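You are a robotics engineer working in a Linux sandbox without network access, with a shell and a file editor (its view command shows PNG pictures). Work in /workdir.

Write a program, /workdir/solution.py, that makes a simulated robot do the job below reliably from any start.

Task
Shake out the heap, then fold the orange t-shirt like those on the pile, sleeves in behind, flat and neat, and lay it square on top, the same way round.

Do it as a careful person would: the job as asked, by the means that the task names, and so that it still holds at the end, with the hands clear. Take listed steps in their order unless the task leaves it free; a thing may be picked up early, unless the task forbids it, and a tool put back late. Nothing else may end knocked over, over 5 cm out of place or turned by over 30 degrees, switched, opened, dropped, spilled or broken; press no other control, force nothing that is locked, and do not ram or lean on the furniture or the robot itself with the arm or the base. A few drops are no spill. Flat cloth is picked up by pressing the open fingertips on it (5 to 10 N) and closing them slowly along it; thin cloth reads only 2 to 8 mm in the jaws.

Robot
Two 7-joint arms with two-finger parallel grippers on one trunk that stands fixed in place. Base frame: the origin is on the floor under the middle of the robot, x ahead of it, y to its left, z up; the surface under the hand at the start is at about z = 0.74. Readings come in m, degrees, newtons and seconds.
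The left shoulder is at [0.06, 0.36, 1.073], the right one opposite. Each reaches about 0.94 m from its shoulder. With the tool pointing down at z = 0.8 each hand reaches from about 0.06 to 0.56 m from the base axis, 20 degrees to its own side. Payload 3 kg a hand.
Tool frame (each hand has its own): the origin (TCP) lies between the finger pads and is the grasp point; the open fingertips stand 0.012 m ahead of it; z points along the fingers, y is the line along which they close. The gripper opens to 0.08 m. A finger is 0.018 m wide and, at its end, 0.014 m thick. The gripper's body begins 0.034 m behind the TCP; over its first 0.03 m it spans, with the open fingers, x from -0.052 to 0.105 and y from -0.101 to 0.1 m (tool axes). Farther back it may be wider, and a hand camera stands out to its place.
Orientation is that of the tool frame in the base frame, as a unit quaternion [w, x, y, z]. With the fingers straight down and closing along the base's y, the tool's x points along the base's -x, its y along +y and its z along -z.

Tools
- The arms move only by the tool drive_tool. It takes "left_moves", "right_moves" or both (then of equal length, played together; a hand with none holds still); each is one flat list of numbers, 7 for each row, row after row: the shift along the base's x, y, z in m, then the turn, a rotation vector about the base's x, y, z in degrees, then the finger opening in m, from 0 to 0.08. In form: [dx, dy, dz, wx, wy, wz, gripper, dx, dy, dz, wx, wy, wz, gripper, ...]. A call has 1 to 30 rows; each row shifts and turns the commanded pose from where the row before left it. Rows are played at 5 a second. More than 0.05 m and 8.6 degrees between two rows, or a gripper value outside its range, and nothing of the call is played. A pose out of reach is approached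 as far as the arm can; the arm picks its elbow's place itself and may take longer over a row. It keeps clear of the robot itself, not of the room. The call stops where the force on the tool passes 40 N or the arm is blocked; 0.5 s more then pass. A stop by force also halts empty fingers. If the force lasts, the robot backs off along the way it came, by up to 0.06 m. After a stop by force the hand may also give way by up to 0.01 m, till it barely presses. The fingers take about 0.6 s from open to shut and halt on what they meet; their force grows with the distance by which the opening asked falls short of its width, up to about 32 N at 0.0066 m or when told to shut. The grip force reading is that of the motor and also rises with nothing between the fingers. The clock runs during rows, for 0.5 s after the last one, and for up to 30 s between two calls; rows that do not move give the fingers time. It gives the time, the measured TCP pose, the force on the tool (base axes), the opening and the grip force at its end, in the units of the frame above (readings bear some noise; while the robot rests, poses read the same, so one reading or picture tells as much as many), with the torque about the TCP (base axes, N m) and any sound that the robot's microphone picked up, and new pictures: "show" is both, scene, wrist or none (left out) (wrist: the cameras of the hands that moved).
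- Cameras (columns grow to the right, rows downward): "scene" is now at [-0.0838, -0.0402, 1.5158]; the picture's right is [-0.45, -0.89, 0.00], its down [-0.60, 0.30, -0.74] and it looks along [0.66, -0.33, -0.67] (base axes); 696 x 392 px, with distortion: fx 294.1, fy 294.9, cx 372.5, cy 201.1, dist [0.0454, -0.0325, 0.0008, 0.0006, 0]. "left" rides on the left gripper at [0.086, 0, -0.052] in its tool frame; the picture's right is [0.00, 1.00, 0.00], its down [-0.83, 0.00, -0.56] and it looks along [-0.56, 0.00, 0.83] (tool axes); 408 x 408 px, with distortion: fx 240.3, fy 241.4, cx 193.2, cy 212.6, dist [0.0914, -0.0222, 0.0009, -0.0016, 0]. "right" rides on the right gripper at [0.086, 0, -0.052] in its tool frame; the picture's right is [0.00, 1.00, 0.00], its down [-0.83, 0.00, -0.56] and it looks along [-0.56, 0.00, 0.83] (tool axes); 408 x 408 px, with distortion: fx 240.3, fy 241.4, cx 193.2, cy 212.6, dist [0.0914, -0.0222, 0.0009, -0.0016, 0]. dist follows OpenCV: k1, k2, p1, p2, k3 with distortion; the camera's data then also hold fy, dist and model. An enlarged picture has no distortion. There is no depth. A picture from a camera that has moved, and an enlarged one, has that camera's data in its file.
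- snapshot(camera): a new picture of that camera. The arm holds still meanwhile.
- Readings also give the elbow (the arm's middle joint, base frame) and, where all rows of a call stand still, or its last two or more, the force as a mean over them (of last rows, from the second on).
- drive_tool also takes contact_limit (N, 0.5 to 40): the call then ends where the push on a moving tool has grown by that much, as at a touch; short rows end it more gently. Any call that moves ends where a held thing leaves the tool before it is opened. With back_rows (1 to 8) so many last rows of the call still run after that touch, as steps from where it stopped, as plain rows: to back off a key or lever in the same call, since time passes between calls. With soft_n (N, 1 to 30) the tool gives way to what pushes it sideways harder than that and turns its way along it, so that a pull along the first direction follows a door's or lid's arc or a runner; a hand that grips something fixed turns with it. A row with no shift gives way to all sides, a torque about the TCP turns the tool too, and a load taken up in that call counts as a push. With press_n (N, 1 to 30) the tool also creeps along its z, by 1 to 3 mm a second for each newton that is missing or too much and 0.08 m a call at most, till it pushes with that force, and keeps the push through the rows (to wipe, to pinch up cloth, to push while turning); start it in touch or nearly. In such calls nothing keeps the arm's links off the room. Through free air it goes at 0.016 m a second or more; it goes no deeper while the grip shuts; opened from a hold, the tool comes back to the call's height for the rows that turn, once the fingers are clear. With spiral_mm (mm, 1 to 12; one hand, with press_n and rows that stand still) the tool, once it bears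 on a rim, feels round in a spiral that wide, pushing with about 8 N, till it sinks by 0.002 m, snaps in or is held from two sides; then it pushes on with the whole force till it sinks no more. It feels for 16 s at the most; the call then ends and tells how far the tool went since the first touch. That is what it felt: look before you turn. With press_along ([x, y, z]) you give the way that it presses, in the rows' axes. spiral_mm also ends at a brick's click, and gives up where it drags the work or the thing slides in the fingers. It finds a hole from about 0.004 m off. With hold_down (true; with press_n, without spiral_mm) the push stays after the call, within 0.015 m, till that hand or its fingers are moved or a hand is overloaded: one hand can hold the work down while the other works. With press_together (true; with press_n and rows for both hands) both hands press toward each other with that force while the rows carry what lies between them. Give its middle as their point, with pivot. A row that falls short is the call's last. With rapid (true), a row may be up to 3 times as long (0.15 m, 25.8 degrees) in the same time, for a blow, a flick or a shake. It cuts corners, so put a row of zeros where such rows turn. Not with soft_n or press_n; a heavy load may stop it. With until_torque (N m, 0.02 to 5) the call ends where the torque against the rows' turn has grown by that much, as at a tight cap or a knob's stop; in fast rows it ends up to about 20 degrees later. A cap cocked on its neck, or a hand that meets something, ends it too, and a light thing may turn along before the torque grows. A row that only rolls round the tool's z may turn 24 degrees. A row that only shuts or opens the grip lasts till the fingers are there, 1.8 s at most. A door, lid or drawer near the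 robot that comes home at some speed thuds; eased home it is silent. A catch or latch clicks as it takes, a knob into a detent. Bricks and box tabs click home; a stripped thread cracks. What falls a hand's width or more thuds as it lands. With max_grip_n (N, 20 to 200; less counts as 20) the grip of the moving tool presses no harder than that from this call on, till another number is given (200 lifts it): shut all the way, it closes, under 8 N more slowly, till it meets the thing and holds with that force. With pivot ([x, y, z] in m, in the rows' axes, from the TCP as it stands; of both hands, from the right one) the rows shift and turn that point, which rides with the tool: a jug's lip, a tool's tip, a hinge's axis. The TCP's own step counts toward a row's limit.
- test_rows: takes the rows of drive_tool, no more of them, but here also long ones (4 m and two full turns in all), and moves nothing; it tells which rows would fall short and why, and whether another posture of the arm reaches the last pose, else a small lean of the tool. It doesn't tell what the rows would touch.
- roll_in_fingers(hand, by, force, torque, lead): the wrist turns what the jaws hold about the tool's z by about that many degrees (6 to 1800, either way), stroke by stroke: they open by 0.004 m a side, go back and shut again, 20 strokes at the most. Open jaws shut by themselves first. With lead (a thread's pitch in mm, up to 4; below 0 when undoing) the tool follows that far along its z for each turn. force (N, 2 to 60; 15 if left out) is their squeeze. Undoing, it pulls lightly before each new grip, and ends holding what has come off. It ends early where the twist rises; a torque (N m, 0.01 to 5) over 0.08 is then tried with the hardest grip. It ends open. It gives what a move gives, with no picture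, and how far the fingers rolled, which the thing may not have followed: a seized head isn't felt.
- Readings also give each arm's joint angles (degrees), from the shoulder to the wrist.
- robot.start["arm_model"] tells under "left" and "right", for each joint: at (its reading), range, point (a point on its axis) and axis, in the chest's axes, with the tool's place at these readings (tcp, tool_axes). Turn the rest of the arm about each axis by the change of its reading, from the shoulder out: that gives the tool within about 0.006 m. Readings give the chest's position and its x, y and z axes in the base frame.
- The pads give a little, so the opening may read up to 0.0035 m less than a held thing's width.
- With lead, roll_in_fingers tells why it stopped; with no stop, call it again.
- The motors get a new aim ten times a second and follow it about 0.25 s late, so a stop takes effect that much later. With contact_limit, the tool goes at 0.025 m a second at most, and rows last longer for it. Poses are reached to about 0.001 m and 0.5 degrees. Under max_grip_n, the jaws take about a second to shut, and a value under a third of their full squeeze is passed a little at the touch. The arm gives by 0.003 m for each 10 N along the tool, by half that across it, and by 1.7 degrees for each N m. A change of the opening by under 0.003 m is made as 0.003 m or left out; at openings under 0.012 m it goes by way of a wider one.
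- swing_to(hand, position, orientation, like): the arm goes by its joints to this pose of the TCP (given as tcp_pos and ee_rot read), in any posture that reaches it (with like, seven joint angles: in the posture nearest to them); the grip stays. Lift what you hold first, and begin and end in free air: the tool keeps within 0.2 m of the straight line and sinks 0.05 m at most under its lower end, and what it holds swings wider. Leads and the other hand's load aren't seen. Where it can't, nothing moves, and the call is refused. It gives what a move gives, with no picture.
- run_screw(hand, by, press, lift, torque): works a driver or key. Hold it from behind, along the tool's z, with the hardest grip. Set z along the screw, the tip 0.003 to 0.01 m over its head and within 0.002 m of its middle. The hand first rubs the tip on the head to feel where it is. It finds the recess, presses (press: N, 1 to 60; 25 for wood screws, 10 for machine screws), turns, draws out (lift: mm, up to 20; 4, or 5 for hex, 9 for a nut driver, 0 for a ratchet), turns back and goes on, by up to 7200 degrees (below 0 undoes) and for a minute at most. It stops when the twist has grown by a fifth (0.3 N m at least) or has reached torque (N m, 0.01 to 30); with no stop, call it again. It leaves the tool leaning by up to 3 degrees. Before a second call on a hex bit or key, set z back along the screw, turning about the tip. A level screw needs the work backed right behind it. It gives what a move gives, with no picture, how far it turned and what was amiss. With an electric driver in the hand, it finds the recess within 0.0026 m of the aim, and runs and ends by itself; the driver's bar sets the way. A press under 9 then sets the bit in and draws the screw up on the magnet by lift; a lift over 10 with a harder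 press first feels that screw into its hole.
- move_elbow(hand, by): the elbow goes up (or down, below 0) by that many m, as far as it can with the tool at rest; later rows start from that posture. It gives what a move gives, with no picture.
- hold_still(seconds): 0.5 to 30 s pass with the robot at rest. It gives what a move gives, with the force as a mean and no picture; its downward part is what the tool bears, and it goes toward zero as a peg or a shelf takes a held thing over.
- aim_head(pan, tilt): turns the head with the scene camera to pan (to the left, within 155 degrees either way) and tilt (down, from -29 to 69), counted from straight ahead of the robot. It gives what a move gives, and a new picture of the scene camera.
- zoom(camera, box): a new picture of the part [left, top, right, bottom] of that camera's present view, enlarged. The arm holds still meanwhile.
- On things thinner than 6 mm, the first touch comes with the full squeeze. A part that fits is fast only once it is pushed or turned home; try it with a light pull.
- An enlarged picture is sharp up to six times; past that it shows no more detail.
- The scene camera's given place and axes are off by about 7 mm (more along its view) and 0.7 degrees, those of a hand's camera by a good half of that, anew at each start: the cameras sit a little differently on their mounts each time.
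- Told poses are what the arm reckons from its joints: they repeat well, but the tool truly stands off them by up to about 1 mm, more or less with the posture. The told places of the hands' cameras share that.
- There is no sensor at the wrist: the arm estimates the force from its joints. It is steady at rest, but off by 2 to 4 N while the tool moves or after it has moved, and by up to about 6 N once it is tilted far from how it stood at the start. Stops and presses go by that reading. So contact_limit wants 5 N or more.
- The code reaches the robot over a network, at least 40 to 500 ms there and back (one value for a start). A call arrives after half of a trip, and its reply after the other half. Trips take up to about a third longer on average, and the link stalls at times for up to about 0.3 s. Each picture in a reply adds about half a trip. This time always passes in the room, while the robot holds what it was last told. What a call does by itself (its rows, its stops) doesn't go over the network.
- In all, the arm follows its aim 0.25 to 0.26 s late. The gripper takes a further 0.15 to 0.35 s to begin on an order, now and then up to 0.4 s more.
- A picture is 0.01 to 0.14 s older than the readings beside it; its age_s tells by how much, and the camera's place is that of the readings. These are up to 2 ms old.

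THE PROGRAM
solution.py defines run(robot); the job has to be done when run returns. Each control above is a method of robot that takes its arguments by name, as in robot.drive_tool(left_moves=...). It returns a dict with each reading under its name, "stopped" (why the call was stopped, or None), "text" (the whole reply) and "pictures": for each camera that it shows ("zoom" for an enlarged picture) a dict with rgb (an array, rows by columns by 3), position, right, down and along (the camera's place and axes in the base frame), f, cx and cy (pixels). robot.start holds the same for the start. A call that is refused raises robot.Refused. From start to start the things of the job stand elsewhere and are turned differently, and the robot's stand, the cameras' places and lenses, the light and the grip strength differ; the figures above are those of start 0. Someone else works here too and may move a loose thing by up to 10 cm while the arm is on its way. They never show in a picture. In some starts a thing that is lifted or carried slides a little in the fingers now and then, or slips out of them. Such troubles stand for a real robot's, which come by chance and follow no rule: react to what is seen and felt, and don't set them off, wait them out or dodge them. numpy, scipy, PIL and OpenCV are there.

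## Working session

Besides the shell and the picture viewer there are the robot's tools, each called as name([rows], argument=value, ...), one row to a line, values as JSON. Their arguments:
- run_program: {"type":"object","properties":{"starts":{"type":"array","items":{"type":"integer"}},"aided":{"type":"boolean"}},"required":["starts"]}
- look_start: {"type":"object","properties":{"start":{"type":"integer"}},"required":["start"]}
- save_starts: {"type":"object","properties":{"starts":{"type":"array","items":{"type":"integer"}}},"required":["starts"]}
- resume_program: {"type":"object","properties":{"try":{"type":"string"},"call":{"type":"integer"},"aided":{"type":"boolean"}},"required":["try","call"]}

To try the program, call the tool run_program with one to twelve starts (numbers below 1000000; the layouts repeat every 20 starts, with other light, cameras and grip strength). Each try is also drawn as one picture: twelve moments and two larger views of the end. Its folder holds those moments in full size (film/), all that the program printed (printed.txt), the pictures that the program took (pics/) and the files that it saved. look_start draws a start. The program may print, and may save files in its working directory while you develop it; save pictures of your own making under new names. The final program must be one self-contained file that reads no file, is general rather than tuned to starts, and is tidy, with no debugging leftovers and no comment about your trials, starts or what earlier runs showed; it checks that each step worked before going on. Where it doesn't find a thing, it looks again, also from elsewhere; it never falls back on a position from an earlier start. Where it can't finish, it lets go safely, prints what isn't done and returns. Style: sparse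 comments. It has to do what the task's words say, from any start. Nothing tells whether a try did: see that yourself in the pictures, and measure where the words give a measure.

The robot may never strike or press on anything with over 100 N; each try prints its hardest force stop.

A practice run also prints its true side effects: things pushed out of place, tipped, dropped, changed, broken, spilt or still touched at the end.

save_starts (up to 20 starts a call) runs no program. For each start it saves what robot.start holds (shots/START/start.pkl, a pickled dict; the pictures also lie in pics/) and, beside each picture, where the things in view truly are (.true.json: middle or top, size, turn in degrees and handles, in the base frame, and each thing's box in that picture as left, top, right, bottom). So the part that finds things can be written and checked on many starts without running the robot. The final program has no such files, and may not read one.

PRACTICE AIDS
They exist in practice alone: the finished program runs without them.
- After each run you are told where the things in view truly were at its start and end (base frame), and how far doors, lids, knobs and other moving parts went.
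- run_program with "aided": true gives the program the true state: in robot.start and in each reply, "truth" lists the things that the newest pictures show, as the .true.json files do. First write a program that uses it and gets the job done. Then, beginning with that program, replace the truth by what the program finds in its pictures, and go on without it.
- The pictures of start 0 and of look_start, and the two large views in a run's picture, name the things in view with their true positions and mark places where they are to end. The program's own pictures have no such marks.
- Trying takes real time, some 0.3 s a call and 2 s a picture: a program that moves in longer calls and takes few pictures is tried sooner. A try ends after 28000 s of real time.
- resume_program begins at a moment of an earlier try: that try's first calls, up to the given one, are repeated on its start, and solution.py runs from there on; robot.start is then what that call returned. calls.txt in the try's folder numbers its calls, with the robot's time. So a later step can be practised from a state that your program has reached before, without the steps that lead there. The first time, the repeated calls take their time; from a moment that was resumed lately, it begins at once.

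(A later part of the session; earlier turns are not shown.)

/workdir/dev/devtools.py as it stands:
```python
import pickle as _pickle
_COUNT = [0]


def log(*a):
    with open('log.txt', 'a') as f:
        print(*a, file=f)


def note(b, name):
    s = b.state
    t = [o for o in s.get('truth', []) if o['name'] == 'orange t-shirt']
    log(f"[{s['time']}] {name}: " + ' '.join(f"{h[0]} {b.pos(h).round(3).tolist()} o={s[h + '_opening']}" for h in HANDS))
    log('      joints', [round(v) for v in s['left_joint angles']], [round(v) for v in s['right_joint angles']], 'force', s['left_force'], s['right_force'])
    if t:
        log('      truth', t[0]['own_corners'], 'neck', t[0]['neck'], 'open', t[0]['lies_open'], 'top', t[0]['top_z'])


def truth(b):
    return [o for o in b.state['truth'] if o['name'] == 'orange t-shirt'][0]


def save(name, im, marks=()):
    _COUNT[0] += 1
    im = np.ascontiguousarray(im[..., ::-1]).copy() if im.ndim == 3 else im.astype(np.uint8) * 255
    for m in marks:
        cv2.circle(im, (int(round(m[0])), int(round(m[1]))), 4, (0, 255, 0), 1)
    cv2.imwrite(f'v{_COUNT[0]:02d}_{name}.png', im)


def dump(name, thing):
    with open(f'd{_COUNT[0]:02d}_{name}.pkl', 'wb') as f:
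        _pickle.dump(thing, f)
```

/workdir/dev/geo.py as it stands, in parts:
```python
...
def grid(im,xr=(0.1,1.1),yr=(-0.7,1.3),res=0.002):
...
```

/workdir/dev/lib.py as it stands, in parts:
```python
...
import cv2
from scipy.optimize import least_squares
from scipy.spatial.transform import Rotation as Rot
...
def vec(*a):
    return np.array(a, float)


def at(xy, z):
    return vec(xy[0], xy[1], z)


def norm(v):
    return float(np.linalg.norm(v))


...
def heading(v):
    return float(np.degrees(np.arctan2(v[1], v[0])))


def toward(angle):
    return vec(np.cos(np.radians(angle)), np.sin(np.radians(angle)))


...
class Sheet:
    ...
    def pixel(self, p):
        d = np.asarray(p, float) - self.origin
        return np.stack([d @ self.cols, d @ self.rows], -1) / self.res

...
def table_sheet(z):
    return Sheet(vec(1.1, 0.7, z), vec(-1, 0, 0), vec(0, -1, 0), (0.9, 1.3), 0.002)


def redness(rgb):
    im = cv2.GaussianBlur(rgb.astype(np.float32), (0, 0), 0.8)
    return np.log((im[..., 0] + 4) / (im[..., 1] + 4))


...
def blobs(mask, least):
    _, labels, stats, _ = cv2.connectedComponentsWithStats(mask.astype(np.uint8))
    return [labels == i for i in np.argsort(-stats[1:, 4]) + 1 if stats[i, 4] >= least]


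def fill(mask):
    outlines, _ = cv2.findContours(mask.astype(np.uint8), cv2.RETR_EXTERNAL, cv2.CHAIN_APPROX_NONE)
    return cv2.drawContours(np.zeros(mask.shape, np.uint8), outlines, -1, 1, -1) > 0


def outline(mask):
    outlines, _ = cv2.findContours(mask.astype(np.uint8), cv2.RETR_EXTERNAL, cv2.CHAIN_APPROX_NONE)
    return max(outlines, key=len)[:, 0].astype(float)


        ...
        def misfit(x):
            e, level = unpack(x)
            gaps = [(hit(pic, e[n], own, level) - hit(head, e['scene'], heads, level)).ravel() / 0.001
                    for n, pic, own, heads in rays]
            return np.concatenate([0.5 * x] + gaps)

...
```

View /tmp/a.png

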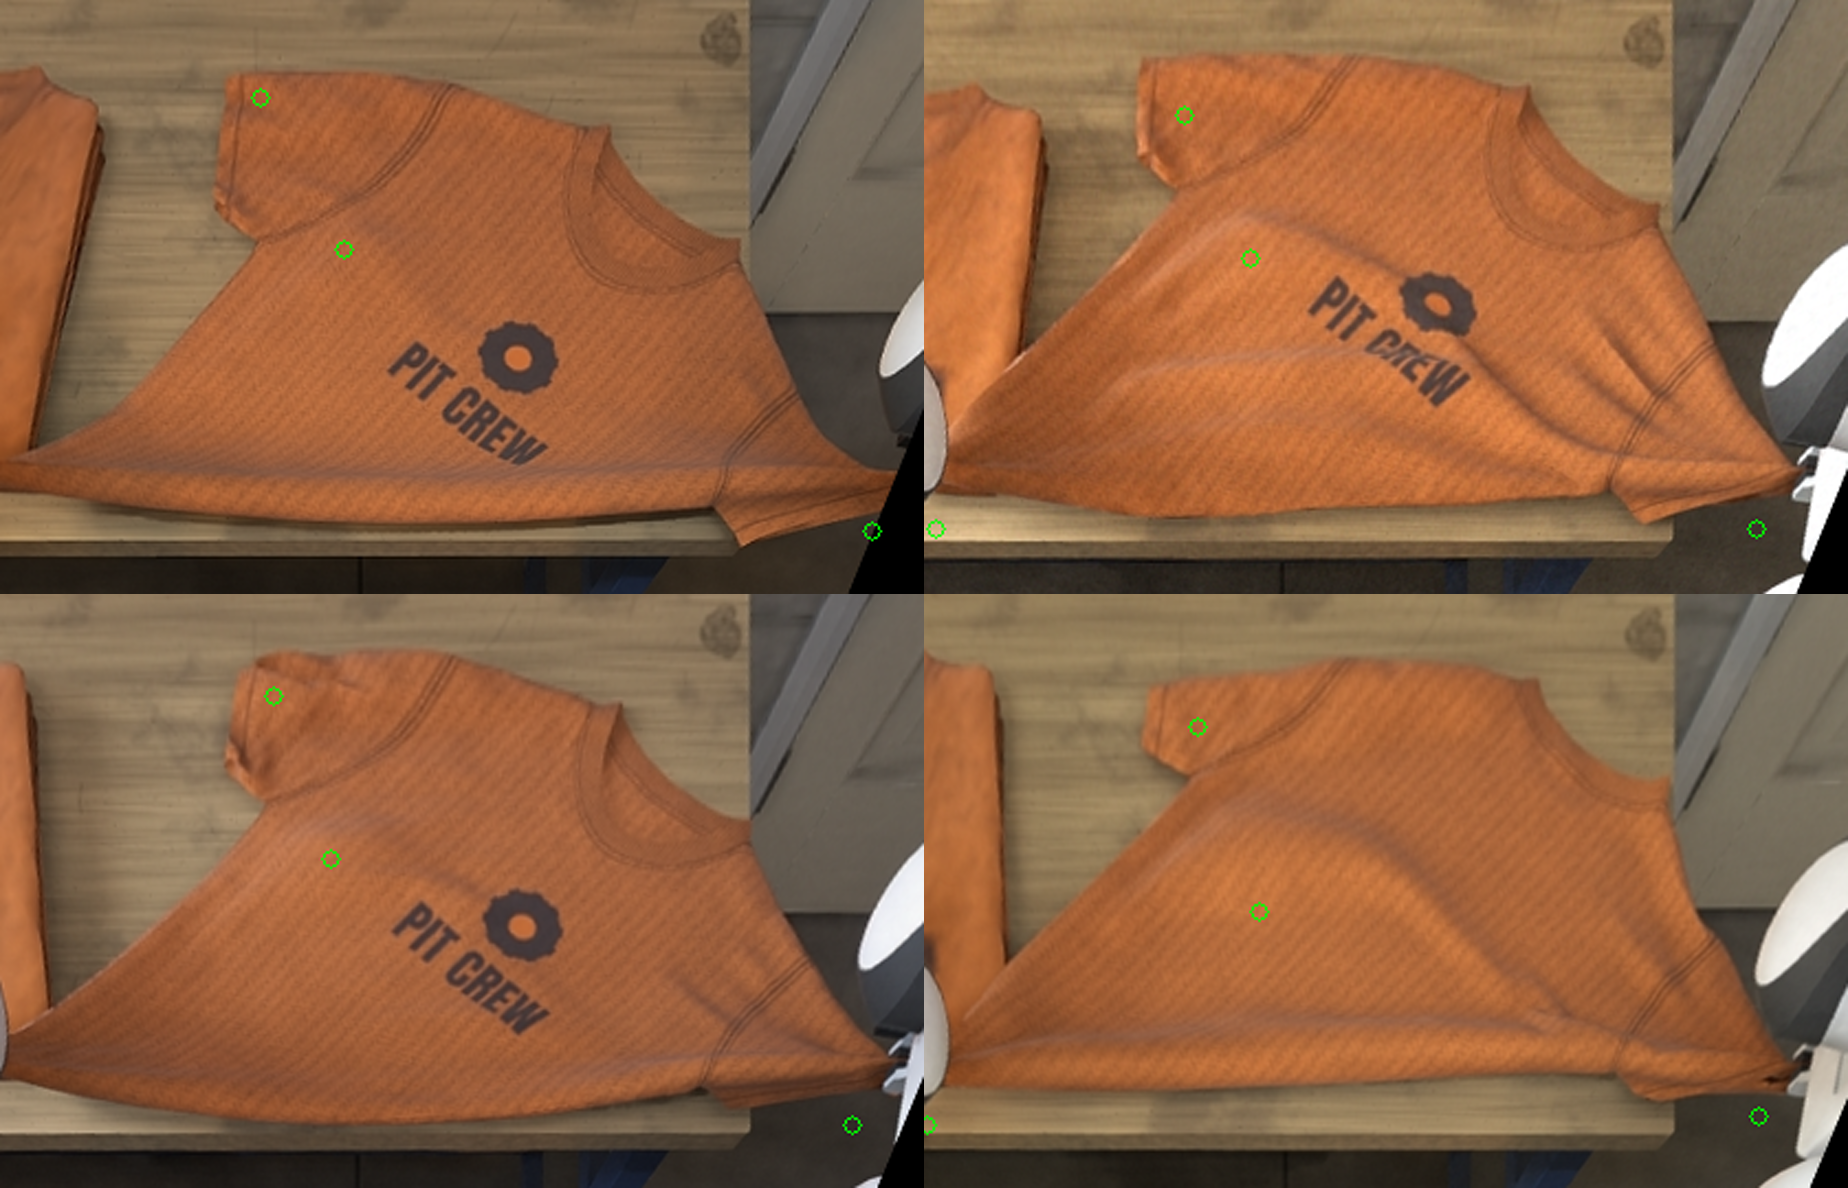

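```bash
cd /workdir; sed -n '/^def run/,$p' runs/007_start2/solution.py; cat runs/007_start2/log.txt | cut -c1-200; cat runs/007_start3/log.txt | cut -c1-200 | head -20
cat > dev/shirt.py <<'E'


# ------------------------------------------------------------------ shirt

# The flat shirt: u across it from its middle, v down it from the collar's top, in m.
TOP_EDGE = np.array([(0.0, 0.017), (0.035, 0.014), (0.06, 0.008), (0.0785, 0.0), (0.092, 0.012), (0.14, 0.036), (0.212, 0.063)])
PRINT_V = 0.245
HEM_CORNER = vec(0.245, 0.69)
FOLD_U = 0.14


class Frame:
    """The shirt's own axes on the table; angle is the heading from the collar to the hem."""

    def __init__(self, origin, angle):
        self.origin, self.angle = origin, angle
        self.basis = np.array([toward(angle + 90), toward(angle)])

    def point(self, u, v):
        return self.origin + vec(u, v) @ self.basis

    def local(self, xy):
        return (xy - self.origin) @ self.basis.T


def edge_distance(sheet, mask):
    """A function that tells how far points lie outside the mask."""
    m = mask.astype(np.uint8)
    field = cv2.distanceTransform(1 - m, cv2.DIST_L2, 5) - cv2.distanceTransform(m, cv2.DIST_L2, 5)
    field = cv2.GaussianBlur(field, (0, 0), 0.8) * sheet.res

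    def distance(xy):
        px = sheet.pixel(np.concatenate([xy, np.full(xy.shape[:-1] + (1,), sheet.origin[2])], -1))
        return map_coordinates(field, [px[..., 1], px[..., 0]], order=1, mode='nearest')
    return distance


def find_collar(sheet, mask, reach):
    """Fits the neckline and shoulders to the mask's outline: frame, half the neck's extra width, misfit."""
    u = np.arange(-reach, reach + 1e-6, 0.004)
    v = np.interp(abs(u), *TOP_EDGE.T)
    weight = np.where(abs(u) < 0.11, 1.0, 0.4)
    distance = edge_distance(sheet, mask)
    rim = sheet.point(outline(mask))[:, :2]

    def gaps(x):
        frame = Frame(x[:2], x[2] * 500)
        return weight * distance(frame.origin + np.stack([u + x[3] * np.clip(u / 0.0785, -1, 1), v], 1) @ frame.basis)

    guesses = []
    for i in range(0, len(rim), 2):
        ahead = np.roll(rim, -i, 0)[:130]
        other = ahead[np.argmin(abs(np.linalg.norm(ahead - rim[i], axis=1) - 0.157))]
        guesses += [vec(*(rim[i] + other) / 2, (heading(other - rim[i]) + turn) / 500, 0) for turn in (-90, 90)]
    inside = [x for x in guesses if distance(Frame(x[:2], x[2] * 500).point(0, 0.1)[None])[0] < -0.05]
    fits = [least_squares(lambda x: np.append(gaps(x), 0.5 * x[3]), x, loss='soft_l1', f_scale=0.002, diff_step=None, x_scale=0.01)
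            for x in sorted(inside, key=lambda x: np.mean(abs(gaps(x))))[:6]]
    if not fits:
        return None, 0.0, 1.0
    best = min(fits, key=lambda f: f.cost)
    return Frame(best.x[:2], best.x[2] * 500), best.x[3], float(np.mean(abs(best.fun)))
E
sed -i 's/^from scipy.optimize import least_squares/from scipy.ndimage import map_coordinates\nfrom scipy.optimize import least_squares/' dev/lib.py
cat > dev/mk.sh <<'E'
#!/bin/bash
cd /workdir; cat dev/lib.py dev/shirt.py dev/devtools.py "$@" > solution.py; python3 -m py_compile solution.py
E
dev/mk.sh dev/e2.py
cat > /tmp/t.py <<'E'
import sys,glob,time; sys.path.insert(0,'/workdir')
from solution import *
out=[]
for f in sorted(glob.glob('runs/006_*/v*_laid.png')):
    im=cv2.imread(f)[...,::-1].copy(); sh=table_sheet(0.74)
    X,Y=sh.grid[...,0],sh.grid[...,1]
    wood=np.median(redness(im)[(X>0.85)&(Y>-0.3)&(Y<0.6)])
    raw=(redness(im)>wood+0.18)
    m=fill(blobs(raw&(Y<0.16),2000)[0])
    t=time.time(); fr,d,e=find_collar(sh,m,0.2)
    dark=m&~raw
    uv=fr.local(sh.grid[...,:2][dark])
    k=(abs(uv[:,0])<0.12)&(abs(uv[:,1]-PRINT_V)<0.1)
    print(f,fr.origin.round(3),round(fr.angle),round(d,4),round(e,4),round(time.time()-t,2),k.sum(),uv[k].mean(0).round(3) if k.any() else None)
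    for u in np.arange(-.2,.2,.01):
        p=sh.pixel(at(fr.point(u+d*np.clip(u/.0785,-1,1),np.interp(abs(u),*TOP_EDGE.T)),0.74)); cv2.circle(im,tuple(int(round(v)) for v in p),1,(0,255,0),-1)
    out.append(im[100:400,200:650,::-1])
cv2.imwrite('/tmp/a.png',np.vstack([np.hstack(out[i:i+3]) for i in (0,3,6)]))
E
python3 /tmp/t.py
```

```text
def run(robot):
    job = Job(robot)
    b = job.b
    heap = job.survey()
    pts = job.sheet.grid[..., :2][heap]
    mid = pts.mean(0)
    d = pts - mid
    tip = pts[np.argmax(np.linalg.norm(d, axis=1) * (d @ unit(mid) < 0.02))]
    p, spin = job.tip_of(heap, tip)
    note(b, f'heap tip {p.round(3)} {spin:.0f}')
    h = 'right'
    if not job.pinch({h: (p, spin)}, 0.05):
        return
    for k in range(3):
        length = job.hang(h)
        if not job.take_tail(h, length):
            note(b, 'missed')
            return
        span = job.stretch(length - 0.08)
        if not all(b.holds(k) for k in HANDS):
            return
        if k == 2:
            break
        b.move({k: [dict(p=vec(0.55, -0.08 + SIDE[k] * 0.17, job.z + (0.42 if k == h else 0.66)))] for k in HANDS})
        job.let_go(h)
        h = OTHER[h]
    y = -0.08
    b.move({k: [dict(p=vec(0.76, y + SIDE[k] * span / 2, job.z + 0.44)), dict(p=vec(0.36, y + SIDE[k] * span / 2, job.z + 0.08))] for k in HANDS}, step=0.035)
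    pic = job.look_table()
    save('laid', job.sheet.paint(pic)[0], job.sheet.pixel(truth(b)['own_corners']))
    note(b, 'laid')


def run(robot):
    job = Job(robot)
    b = job.b
    st = [round(v, 3) for v in robot.start['left_tcp_pos']][0]
    b.move({h: [job.parked(h)] for h in HANDS})
    b.aim(0, 40)
    z = 0.97
    def pair(x, y, head, gap=0.22, t=0):
        d = toward(head)
        return {h: [dict(p=at(vec(x, y) + SIDE[h] * d * gap / 2, z), spin=b.spin_near(h, vec(x, y), head + (180 if h == 'left' else 0)), tilt=-SIDE[h] * d * t, grip=0.04)] for h in HANDS}
    if st == 0.626 or st == 0.627:
        seq = [(0.53, 0.1, 90), (0.53, 0.15, 135), (0.53, 0.15, 160), (0.53, 0.15, 180), (0.53, 0.05, 180), (0.53, -0.05, 180), (0.53, -0.12, 180), (0.53, -0.2, 180)]
    elif st == 0.63:
        seq = [(0.53, 0.1, 90, .22, 15), (0.53, 0.15, 135, .22, 15), (0.53, 0.15, 160, .22, 15), (0.53, 0.15, 180, .22, 15), (0.53, 0.05, 180, .22, 15), (0.53, -0.05, 180, .22, 15), (0.53, -0.12, 180, .22, 15), (0.53, -0.2, 180, .22, 15)]
    elif st == 0.671:
        seq = [(0.55, 0.1, 90), (0.55, 0.15, 45), (0.55, 0.15, 20), (0.55, 0.15, 0), (0.55, 0.05, 0), (0.55, -0.05, 0), (0.55, -0.12, 0), (0.55, -0.2, 0)]
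    else:
        seq = [(0.58, 0.1, 90), (0.58, 0.15, 135), (0.58, 0.15, 160), (0.58, 0.15, 180), (0.58, -0.05, 170), (0.58, -0.1, 165), (0.58, -0.15, 160), (0.58, -0.2, 155), (0.58, -0.2, 165), (0.58, -0.2, 180)]
    for s in seq:
        ok = b.move(pair(*s))
        log(s, ok, b.state['left_joint angles'], b.state['right_joint angles'])
        if not ok:
            log(b.state['text'][:200])
            break
    b.snap('scene')
(0.55, 0.1, 90) True [18.4, 1.8, -1.1, 132.6, -0.4, 45.7, -72.6] [24.5, 15.7, 11.6, 113.8, -4.1, 50.7, -51.5]
(0.55, 0.15, 45) True [13.1, 12.5, 0.0, 117.9, -0.1, 49.5, -122.0] [36.1, 15.0, 10.8, 114.7, -3.7, 50.5, 3.6]
(0.55, 0.15, 20) True [-17.9, 22.5, 37.1, 109.0, -16.4, 54.2, -133.0] [41.8, 17.0, 9.5, 111.6, -3.2, 51.7, 33.1]
(0.55, 0.15, 0) True [-39.5, 49.3, 73.5, 102.2, -50.9, 69.7, -130.6] [46.4, 21.2, 7.6, 105.5, -3.4, 53.5, 55.3]
(0.55, 0.05, 0) True [-24.0, 52.8, 69.7, 91.8, -51.6, 72.9, -125.0] [41.2, 9.0, 6.3, 122.8, -1.4, 48.1, 48.1]
(0.55, -0.05, 0) True [-6.4, 57.6, 64.6, 76.2, -51.3, 76.6, -122.7] [36.1, -1.6, 3.1, 136.9, 0.1, 44.7, 39.4]
(0.55, -0.12, 0) True [4.8, 62.4, 62.8, 64.5, -54.4, 77.3, -120.2] [32.5, -8.3, -0.4, 144.6, -0.1, 43.6, 32.4]
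(0.55, -0.2, 0) True [9.9, 64.3, 60.5, 64.3, -60.8, 60.4, -114.0] [30.6, -14.6, -7.9, 151.0, -2.9, 43.5, 24.8]
(0.58, 0.1, 90) True [16.3, 6.0, -0.3, 127.1, -0.1, 47.1, -73.7] [21.7, 19.7, 13.2, 107.9, -5.7, 52.8, -52.2]
(0.58, 0.15, 135) True [16.5, -6.2, 0.3, 142.2, -0.1, 44.0, -28.2] [22.5, 41.6, 19.0, 74.3, -13.7, 66.5, -92.6]
(0.58, 0.15, 160) True [17.4, -8.0, 5.1, 144.3, 1.0, 43.5, 1.7] [22.7, 47.4, 22.6, 67.2, -18.8, 61.3, -114.6]
  short left [0.47 0.15 0.97] [0.4743 0.1721 0.9698] [17.7, -7.3, 6.7, 143.4, 1.4, 43.9, 11.4]
  short right [0.69 0.15 0.97] [0.6881 0.1377 0.9686] [9.8, 57.4, 49.1, 65.1, -45.6, 62.1, -116.5]
(0.58, 0.15, 180) False [17.7, -7.3, 6.7, 143.4, 1.4, 43.9, 11.4] [9.8, 57.4, 49.1, 65.1, -45.6, 62.1, -116.5]
time: 15.3
left_tcp_pos: [0.4743, 0.1721, 0.9698]
left_ee_rot: [-0.001, 0.104, 0.995, -0.001]
left_force: [-0.4, -0.2, 0.0]
left_torque: [0.13, -0.01, 0.01]
left_opening: 0.04
left_grasp_force: 0.1
le
runs/006_start0/v11_laid.png [0.583 0.174] 268 0.007 0.004 0.14 69 [0.003 0.322]
runs/006_start1/v11_laid.png [ 0.671 -0.308] 139 0.0039 0.0011 0.12 1323 [0.001 0.239]
runs/006_start10/v11_laid.png [0.577 0.174] 270 0.0064 0.0045 0.11 70 [0.022 0.337]
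runs/006_start14/v11_laid.png [ 0.713 -0.309] 139 -0.0037 0.0027 0.11 9 [-0.119  0.322]
runs/006_start2/v11_laid.png [ 0.637 -0.346] 126 0.0154 0.0029 0.13 0 None
runs/006_start3/v11_laid.png [ 0.706 -0.306] 138 0.0023 0.0013 0.11 1097 [-0.009  0.225]
runs/006_start4/v11_laid.png [ 0.661 -0.326] 135 0.003 0.0022 0.2 1247 [-0.004  0.231]
runs/006_start7/v11_laid.png [ 0.625 -0.302] 137 -0.004 0.0037 0.14 572 [0.088 0.215]
runs/006_start8/v11_laid.png [ 0.685 -0.319] 138 0.0034 0.0014 0.1 1112 [-0.01  0.23]
```

View /tmp/a.png

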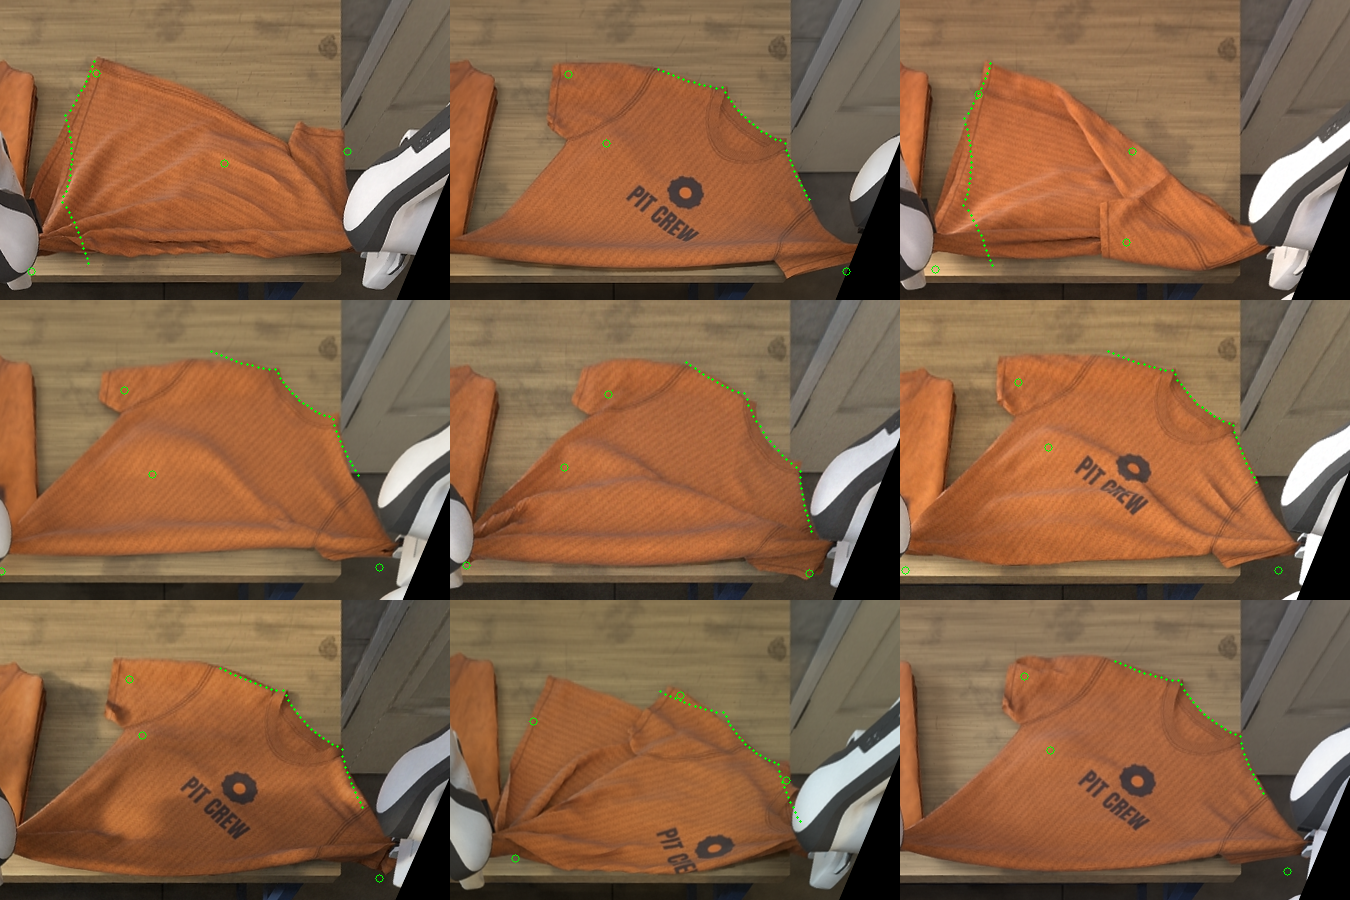

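```bash
cd /workdir; cat > dev/chain.py <<'E'
import numpy as np, cv2
def sim(rows,h0,L=0.365,n=16,mu=0.5,damp=0.6,tau=0.06,draw=None):
    # rows: (B,R,2) steps; returns tip x (relative to the farthest hand x), final slack
    rows=np.asarray(rows,float); B=len(rows); dt=0.002
    way=np.concatenate([np.zeros((B,1,2)),np.cumsum(rows,1)],1); way[...,1]+=np.asarray(h0).reshape(-1,1)
    l=L/n; p=np.zeros((B,n+1,2)); p[...,1]=way[:,:1,1]-l*np.arange(n+1); v=np.zeros_like(p)
    f1=way[:,0].copy(); f2=f1.copy(); shots=[]
    for k in range(int((rows.shape[1]*0.2+0.8)/dt)):
        t=k*dt/0.2; i=min(int(t),rows.shape[1]-1); a=min(t-i,1)
        aim=way[:,i]*(1-a)+way[:,i+1]*a
        f1+=(aim-f1)*dt/tau; f2+=(f1-f2)*dt/tau
        v[...,1]-=9.81*dt; v*=1-dt*(damp+0.6*np.linalg.norm(v,axis=-1,keepdims=True))
        q=p+v*dt; q[:,0]=f2
        pen=np.maximum(-q[...,1],0); dx=q[...,0]-p[...,0]
        q[...,0]-=np.clip(dx,-mu*pen,mu*pen); q[...,1]+=pen
        q[:,1:-1]+=0.002*(q[:,2:]+q[:,:-2]-2*q[:,1:-1])
        for it in range(8):
            for o in (0,1):
                d=q[:,o+1::2]-q[:,o:-1:2]; s=np.linalg.norm(d,axis=-1,keepdims=True); c=0.5*(1-l/s)*d
                q[:,o:-1:2]+=c; q[:,o+1::2]-=c; q[:,0]=f2
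        q[...,1]=np.maximum(q[...,1],0)
        v=(q-p)/dt; p=q
        if k%50==0: shots.append(p.copy())
    return p[:,-1,0]-way[...,0].max(1),np.array(shots),way
def draw(shots,name):
    B=shots.shape[1]; im=np.full((300*((B+3)//4),450*4,3),255,np.uint8)
    for b in range(B):
        for k,s in enumerate(shots[:,b]):
            pts=np.stack([450*(b%4)+120+s[:,0]*550,300*(b//4)+285-s[:,1]*550],1).astype(np.int32)
            c=int(255*k/len(shots)); cv2.polylines(im,[pts],False,(255-c,0,c),1,cv2.LINE_AA)
    cv2.imwrite(name,im)
if __name__=='__main__':
    Z=(0,0)
    C=[[(.047,0)]*3+[(0,-.047)]*2+[(-.02,-.04)]*5,
       [(.1,0)]*2+[(0,-.06),(-.05,-.12),(-.03,-.12),(0,-.05)]+[Z]*4,
       [(.1,0)]*2+[(0,-.1),(0,-.14),(-.03,-.1)]+[Z]*5,
       [(.1,0)]*2+[(0,-.03),(0,-.14),(-.03,-.14)]+[Z]*5,
       [(.08,0)]*3+[(0,-.13),(0,-.14),(-.03,-.07)]+[Z]*4,
       [(.13,0)]*2+[(0,-.1),(0,-.14),(-.03,-.1)]+[Z]*5,
       [(-.07,0)]*2+[Z]+[(.08,0)]*2+[(0,-.1),(0,-.14),(-.03,-.1)]+[Z]*2,
       [(-.047,0)]*3+[(.07,0)]*3+[(0,-.13),(0,-.14),(-.03,-.07)]+[Z]*1]
    for kw in ({},dict(damp=2),dict(tau=0.11),dict(mu=0.3)):
        r,shots,way=sim(C,[0.39]*len(C),**kw); print(kw,r.round(3))
        if not kw: draw(shots,'/tmp/a.png')
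E
python3 dev/chain.py
```

```text
{} [-0.006  0.018 -0.031  0.125  0.046 -0.007  0.018  0.234]
{'damp': 2} [-0.012 -0.029 -0.07   0.017 -0.04  -0.059 -0.051  0.003]
{'tau': 0.11} [-0.016 -0.021 -0.054  0.022 -0.011 -0.042 -0.023  0.215]
{'mu': 0.3} [-0.066  0.017 -0.019  0.23   0.241  0.017  0.024  0.242]
```

View /tmp/a.png

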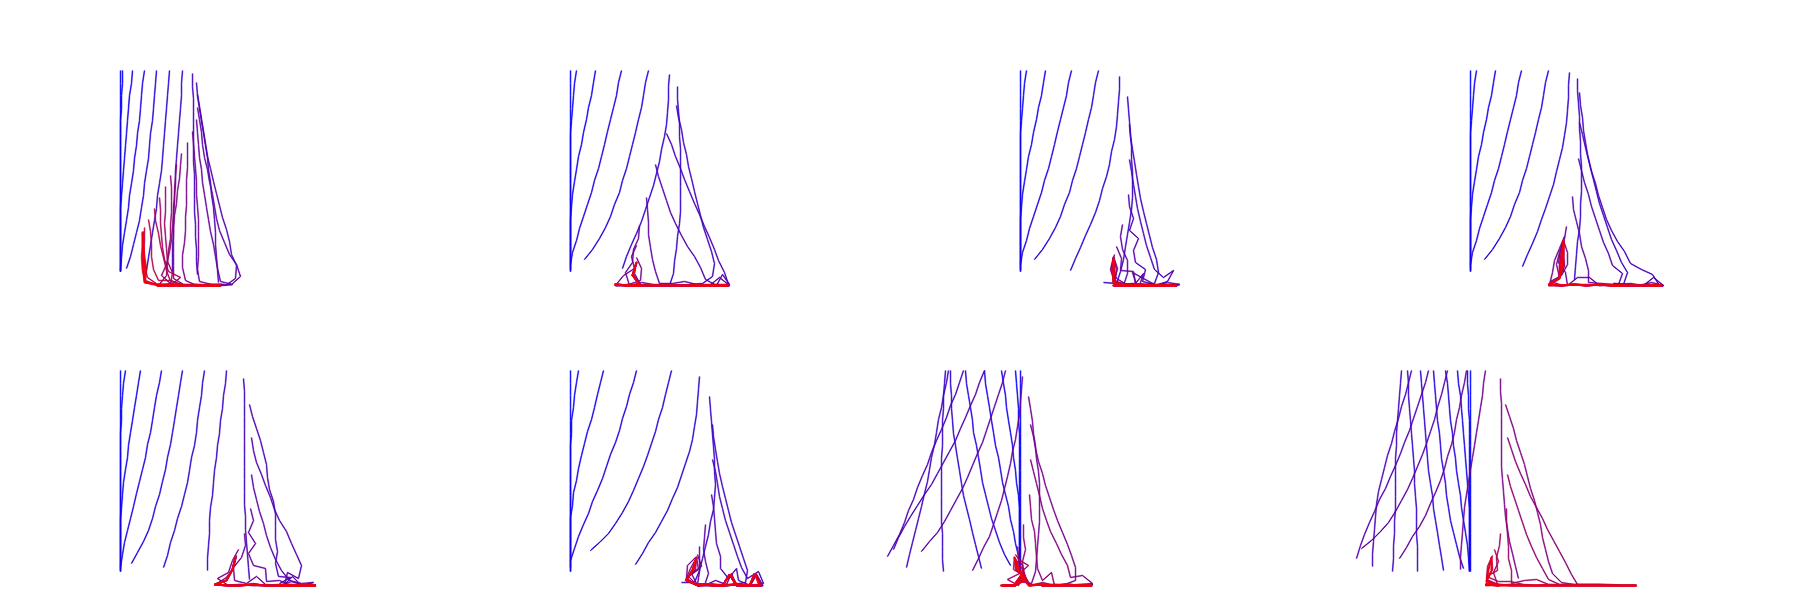

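```bash
cd /workdir; cat > /tmp/o.py <<'E'
import sys; sys.path.insert(0,'/workdir/dev')
from chain import *
import itertools
C=[];P=[];H=[]
for D,nf,wait,back,h0,drop in itertools.product((0.14,0.2,0.26),(2,3),((0,),(0.03,),(0,0.05),(0,0.1),(0,0)),(0,0.04),(0.39,0.43),(0.09,0.135)):
    rows=[(D/nf,0)]*nf+[(0,-w) for w in wait]; h=h0-sum(wait)
    while h>0.08: d=min(drop,h-0.075); rows.append((-back*d/0.135,-d)); h-=d
    rows+=[(0,0)]*(10-len(rows)); C.append(rows); P.append((D,nf,wait,back,h0,drop)); H.append(h0)
R=[]
for kw in ({},dict(damp=2),dict(tau=0.11),dict(mu=0.8)):
    r,shots,way=sim(C,H,**kw); last=shots[-1]
    curl=(last[:,-1,0]-last[:,-6,0])<0.1
    R.append(np.where(curl,r-0.2,r))
R=np.array(R).T
for D in (0.14,0.2,0.26):
    idx=[i for i in np.argsort(-R.min(1)) if P[i][0]==D][:7]
    for i in idx: print(P[i],R[i].round(3))
idx=np.argsort(-R.min(1))[:8]
r,shots,way=sim([C[i] for i in idx],[H[i] for i in idx]); draw(shots,'/tmp/a.png')
E
time python3 /tmp/o.py
```

```text
(0.14, 2, (0, 0.1), 0.04, 0.39, 0.135) [0.173 0.149 0.153 0.174]
(0.14, 2, (0,), 0, 0.43, 0.135) [0.172 0.151 0.147 0.163]
(0.14, 2, (0,), 0.04, 0.39, 0.135) [0.162 0.149 0.147 0.163]
(0.14, 2, (0, 0.1), 0.04, 0.39, 0.09) [0.154 0.144 0.147 0.148]
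(0.14, 2, (0, 0.1), 0, 0.39, 0.135) [0.174 0.14  0.152 0.164]
(0.14, 2, (0, 0.05), 0, 0.39, 0.135) [0.155 0.149 0.137 0.152]
(0.14, 2, (0, 0.1), 0, 0.39, 0.09) [0.156 0.137 0.146 0.151]
(0.2, 2, (0,), 0, 0.39, 0.135) [0.207 0.182 0.183 0.2  ]
(0.2, 2, (0, 0.1), 0, 0.39, 0.135) [0.194 0.175 0.172 0.19 ]
(0.2, 2, (0.03,), 0, 0.43, 0.135) [0.2   0.17  0.176 0.189]
(0.2, 2, (0, 0.1), 0.04, 0.39, 0.135) [0.189 0.174 0.169 0.188]
(0.2, 2, (0,), 0, 0.43, 0.135) [0.192 0.178 0.167 0.191]
(0.2, 2, (0,), 0.04, 0.39, 0.135) [0.18  0.166 0.161 0.18 ]
(0.2, 2, (0, 0.1), 0, 0.39, 0.09) [0.18  0.158 0.162 0.179]
(0.26, 2, (0,), 0, 0.39, 0.135) [0.229 0.2   0.2   0.224]
(0.26, 2, (0.03,), 0, 0.43, 0.135) [0.217 0.195 0.194 0.216]
(0.26, 2, (0, 0.1), 0, 0.39, 0.135) [0.215 0.192 0.188 0.214]
(0.26, 2, (0, 0.1), 0.04, 0.39, 0.135) [0.208 0.189 0.184 0.209]
(0.26, 2, (0,), 0, 0.43, 0.135) [0.214 0.189 0.183 0.214]
(0.26, 2, (0, 0.1), 0, 0.39, 0.09) [0.2   0.173 0.178 0.201]
(0.26, 2, (0,), 0.04, 0.39, 0.135) [0.191 0.177 0.172 0.195]
real	0m13.255s
user	0m12.923s
sys	0m0.051s
```

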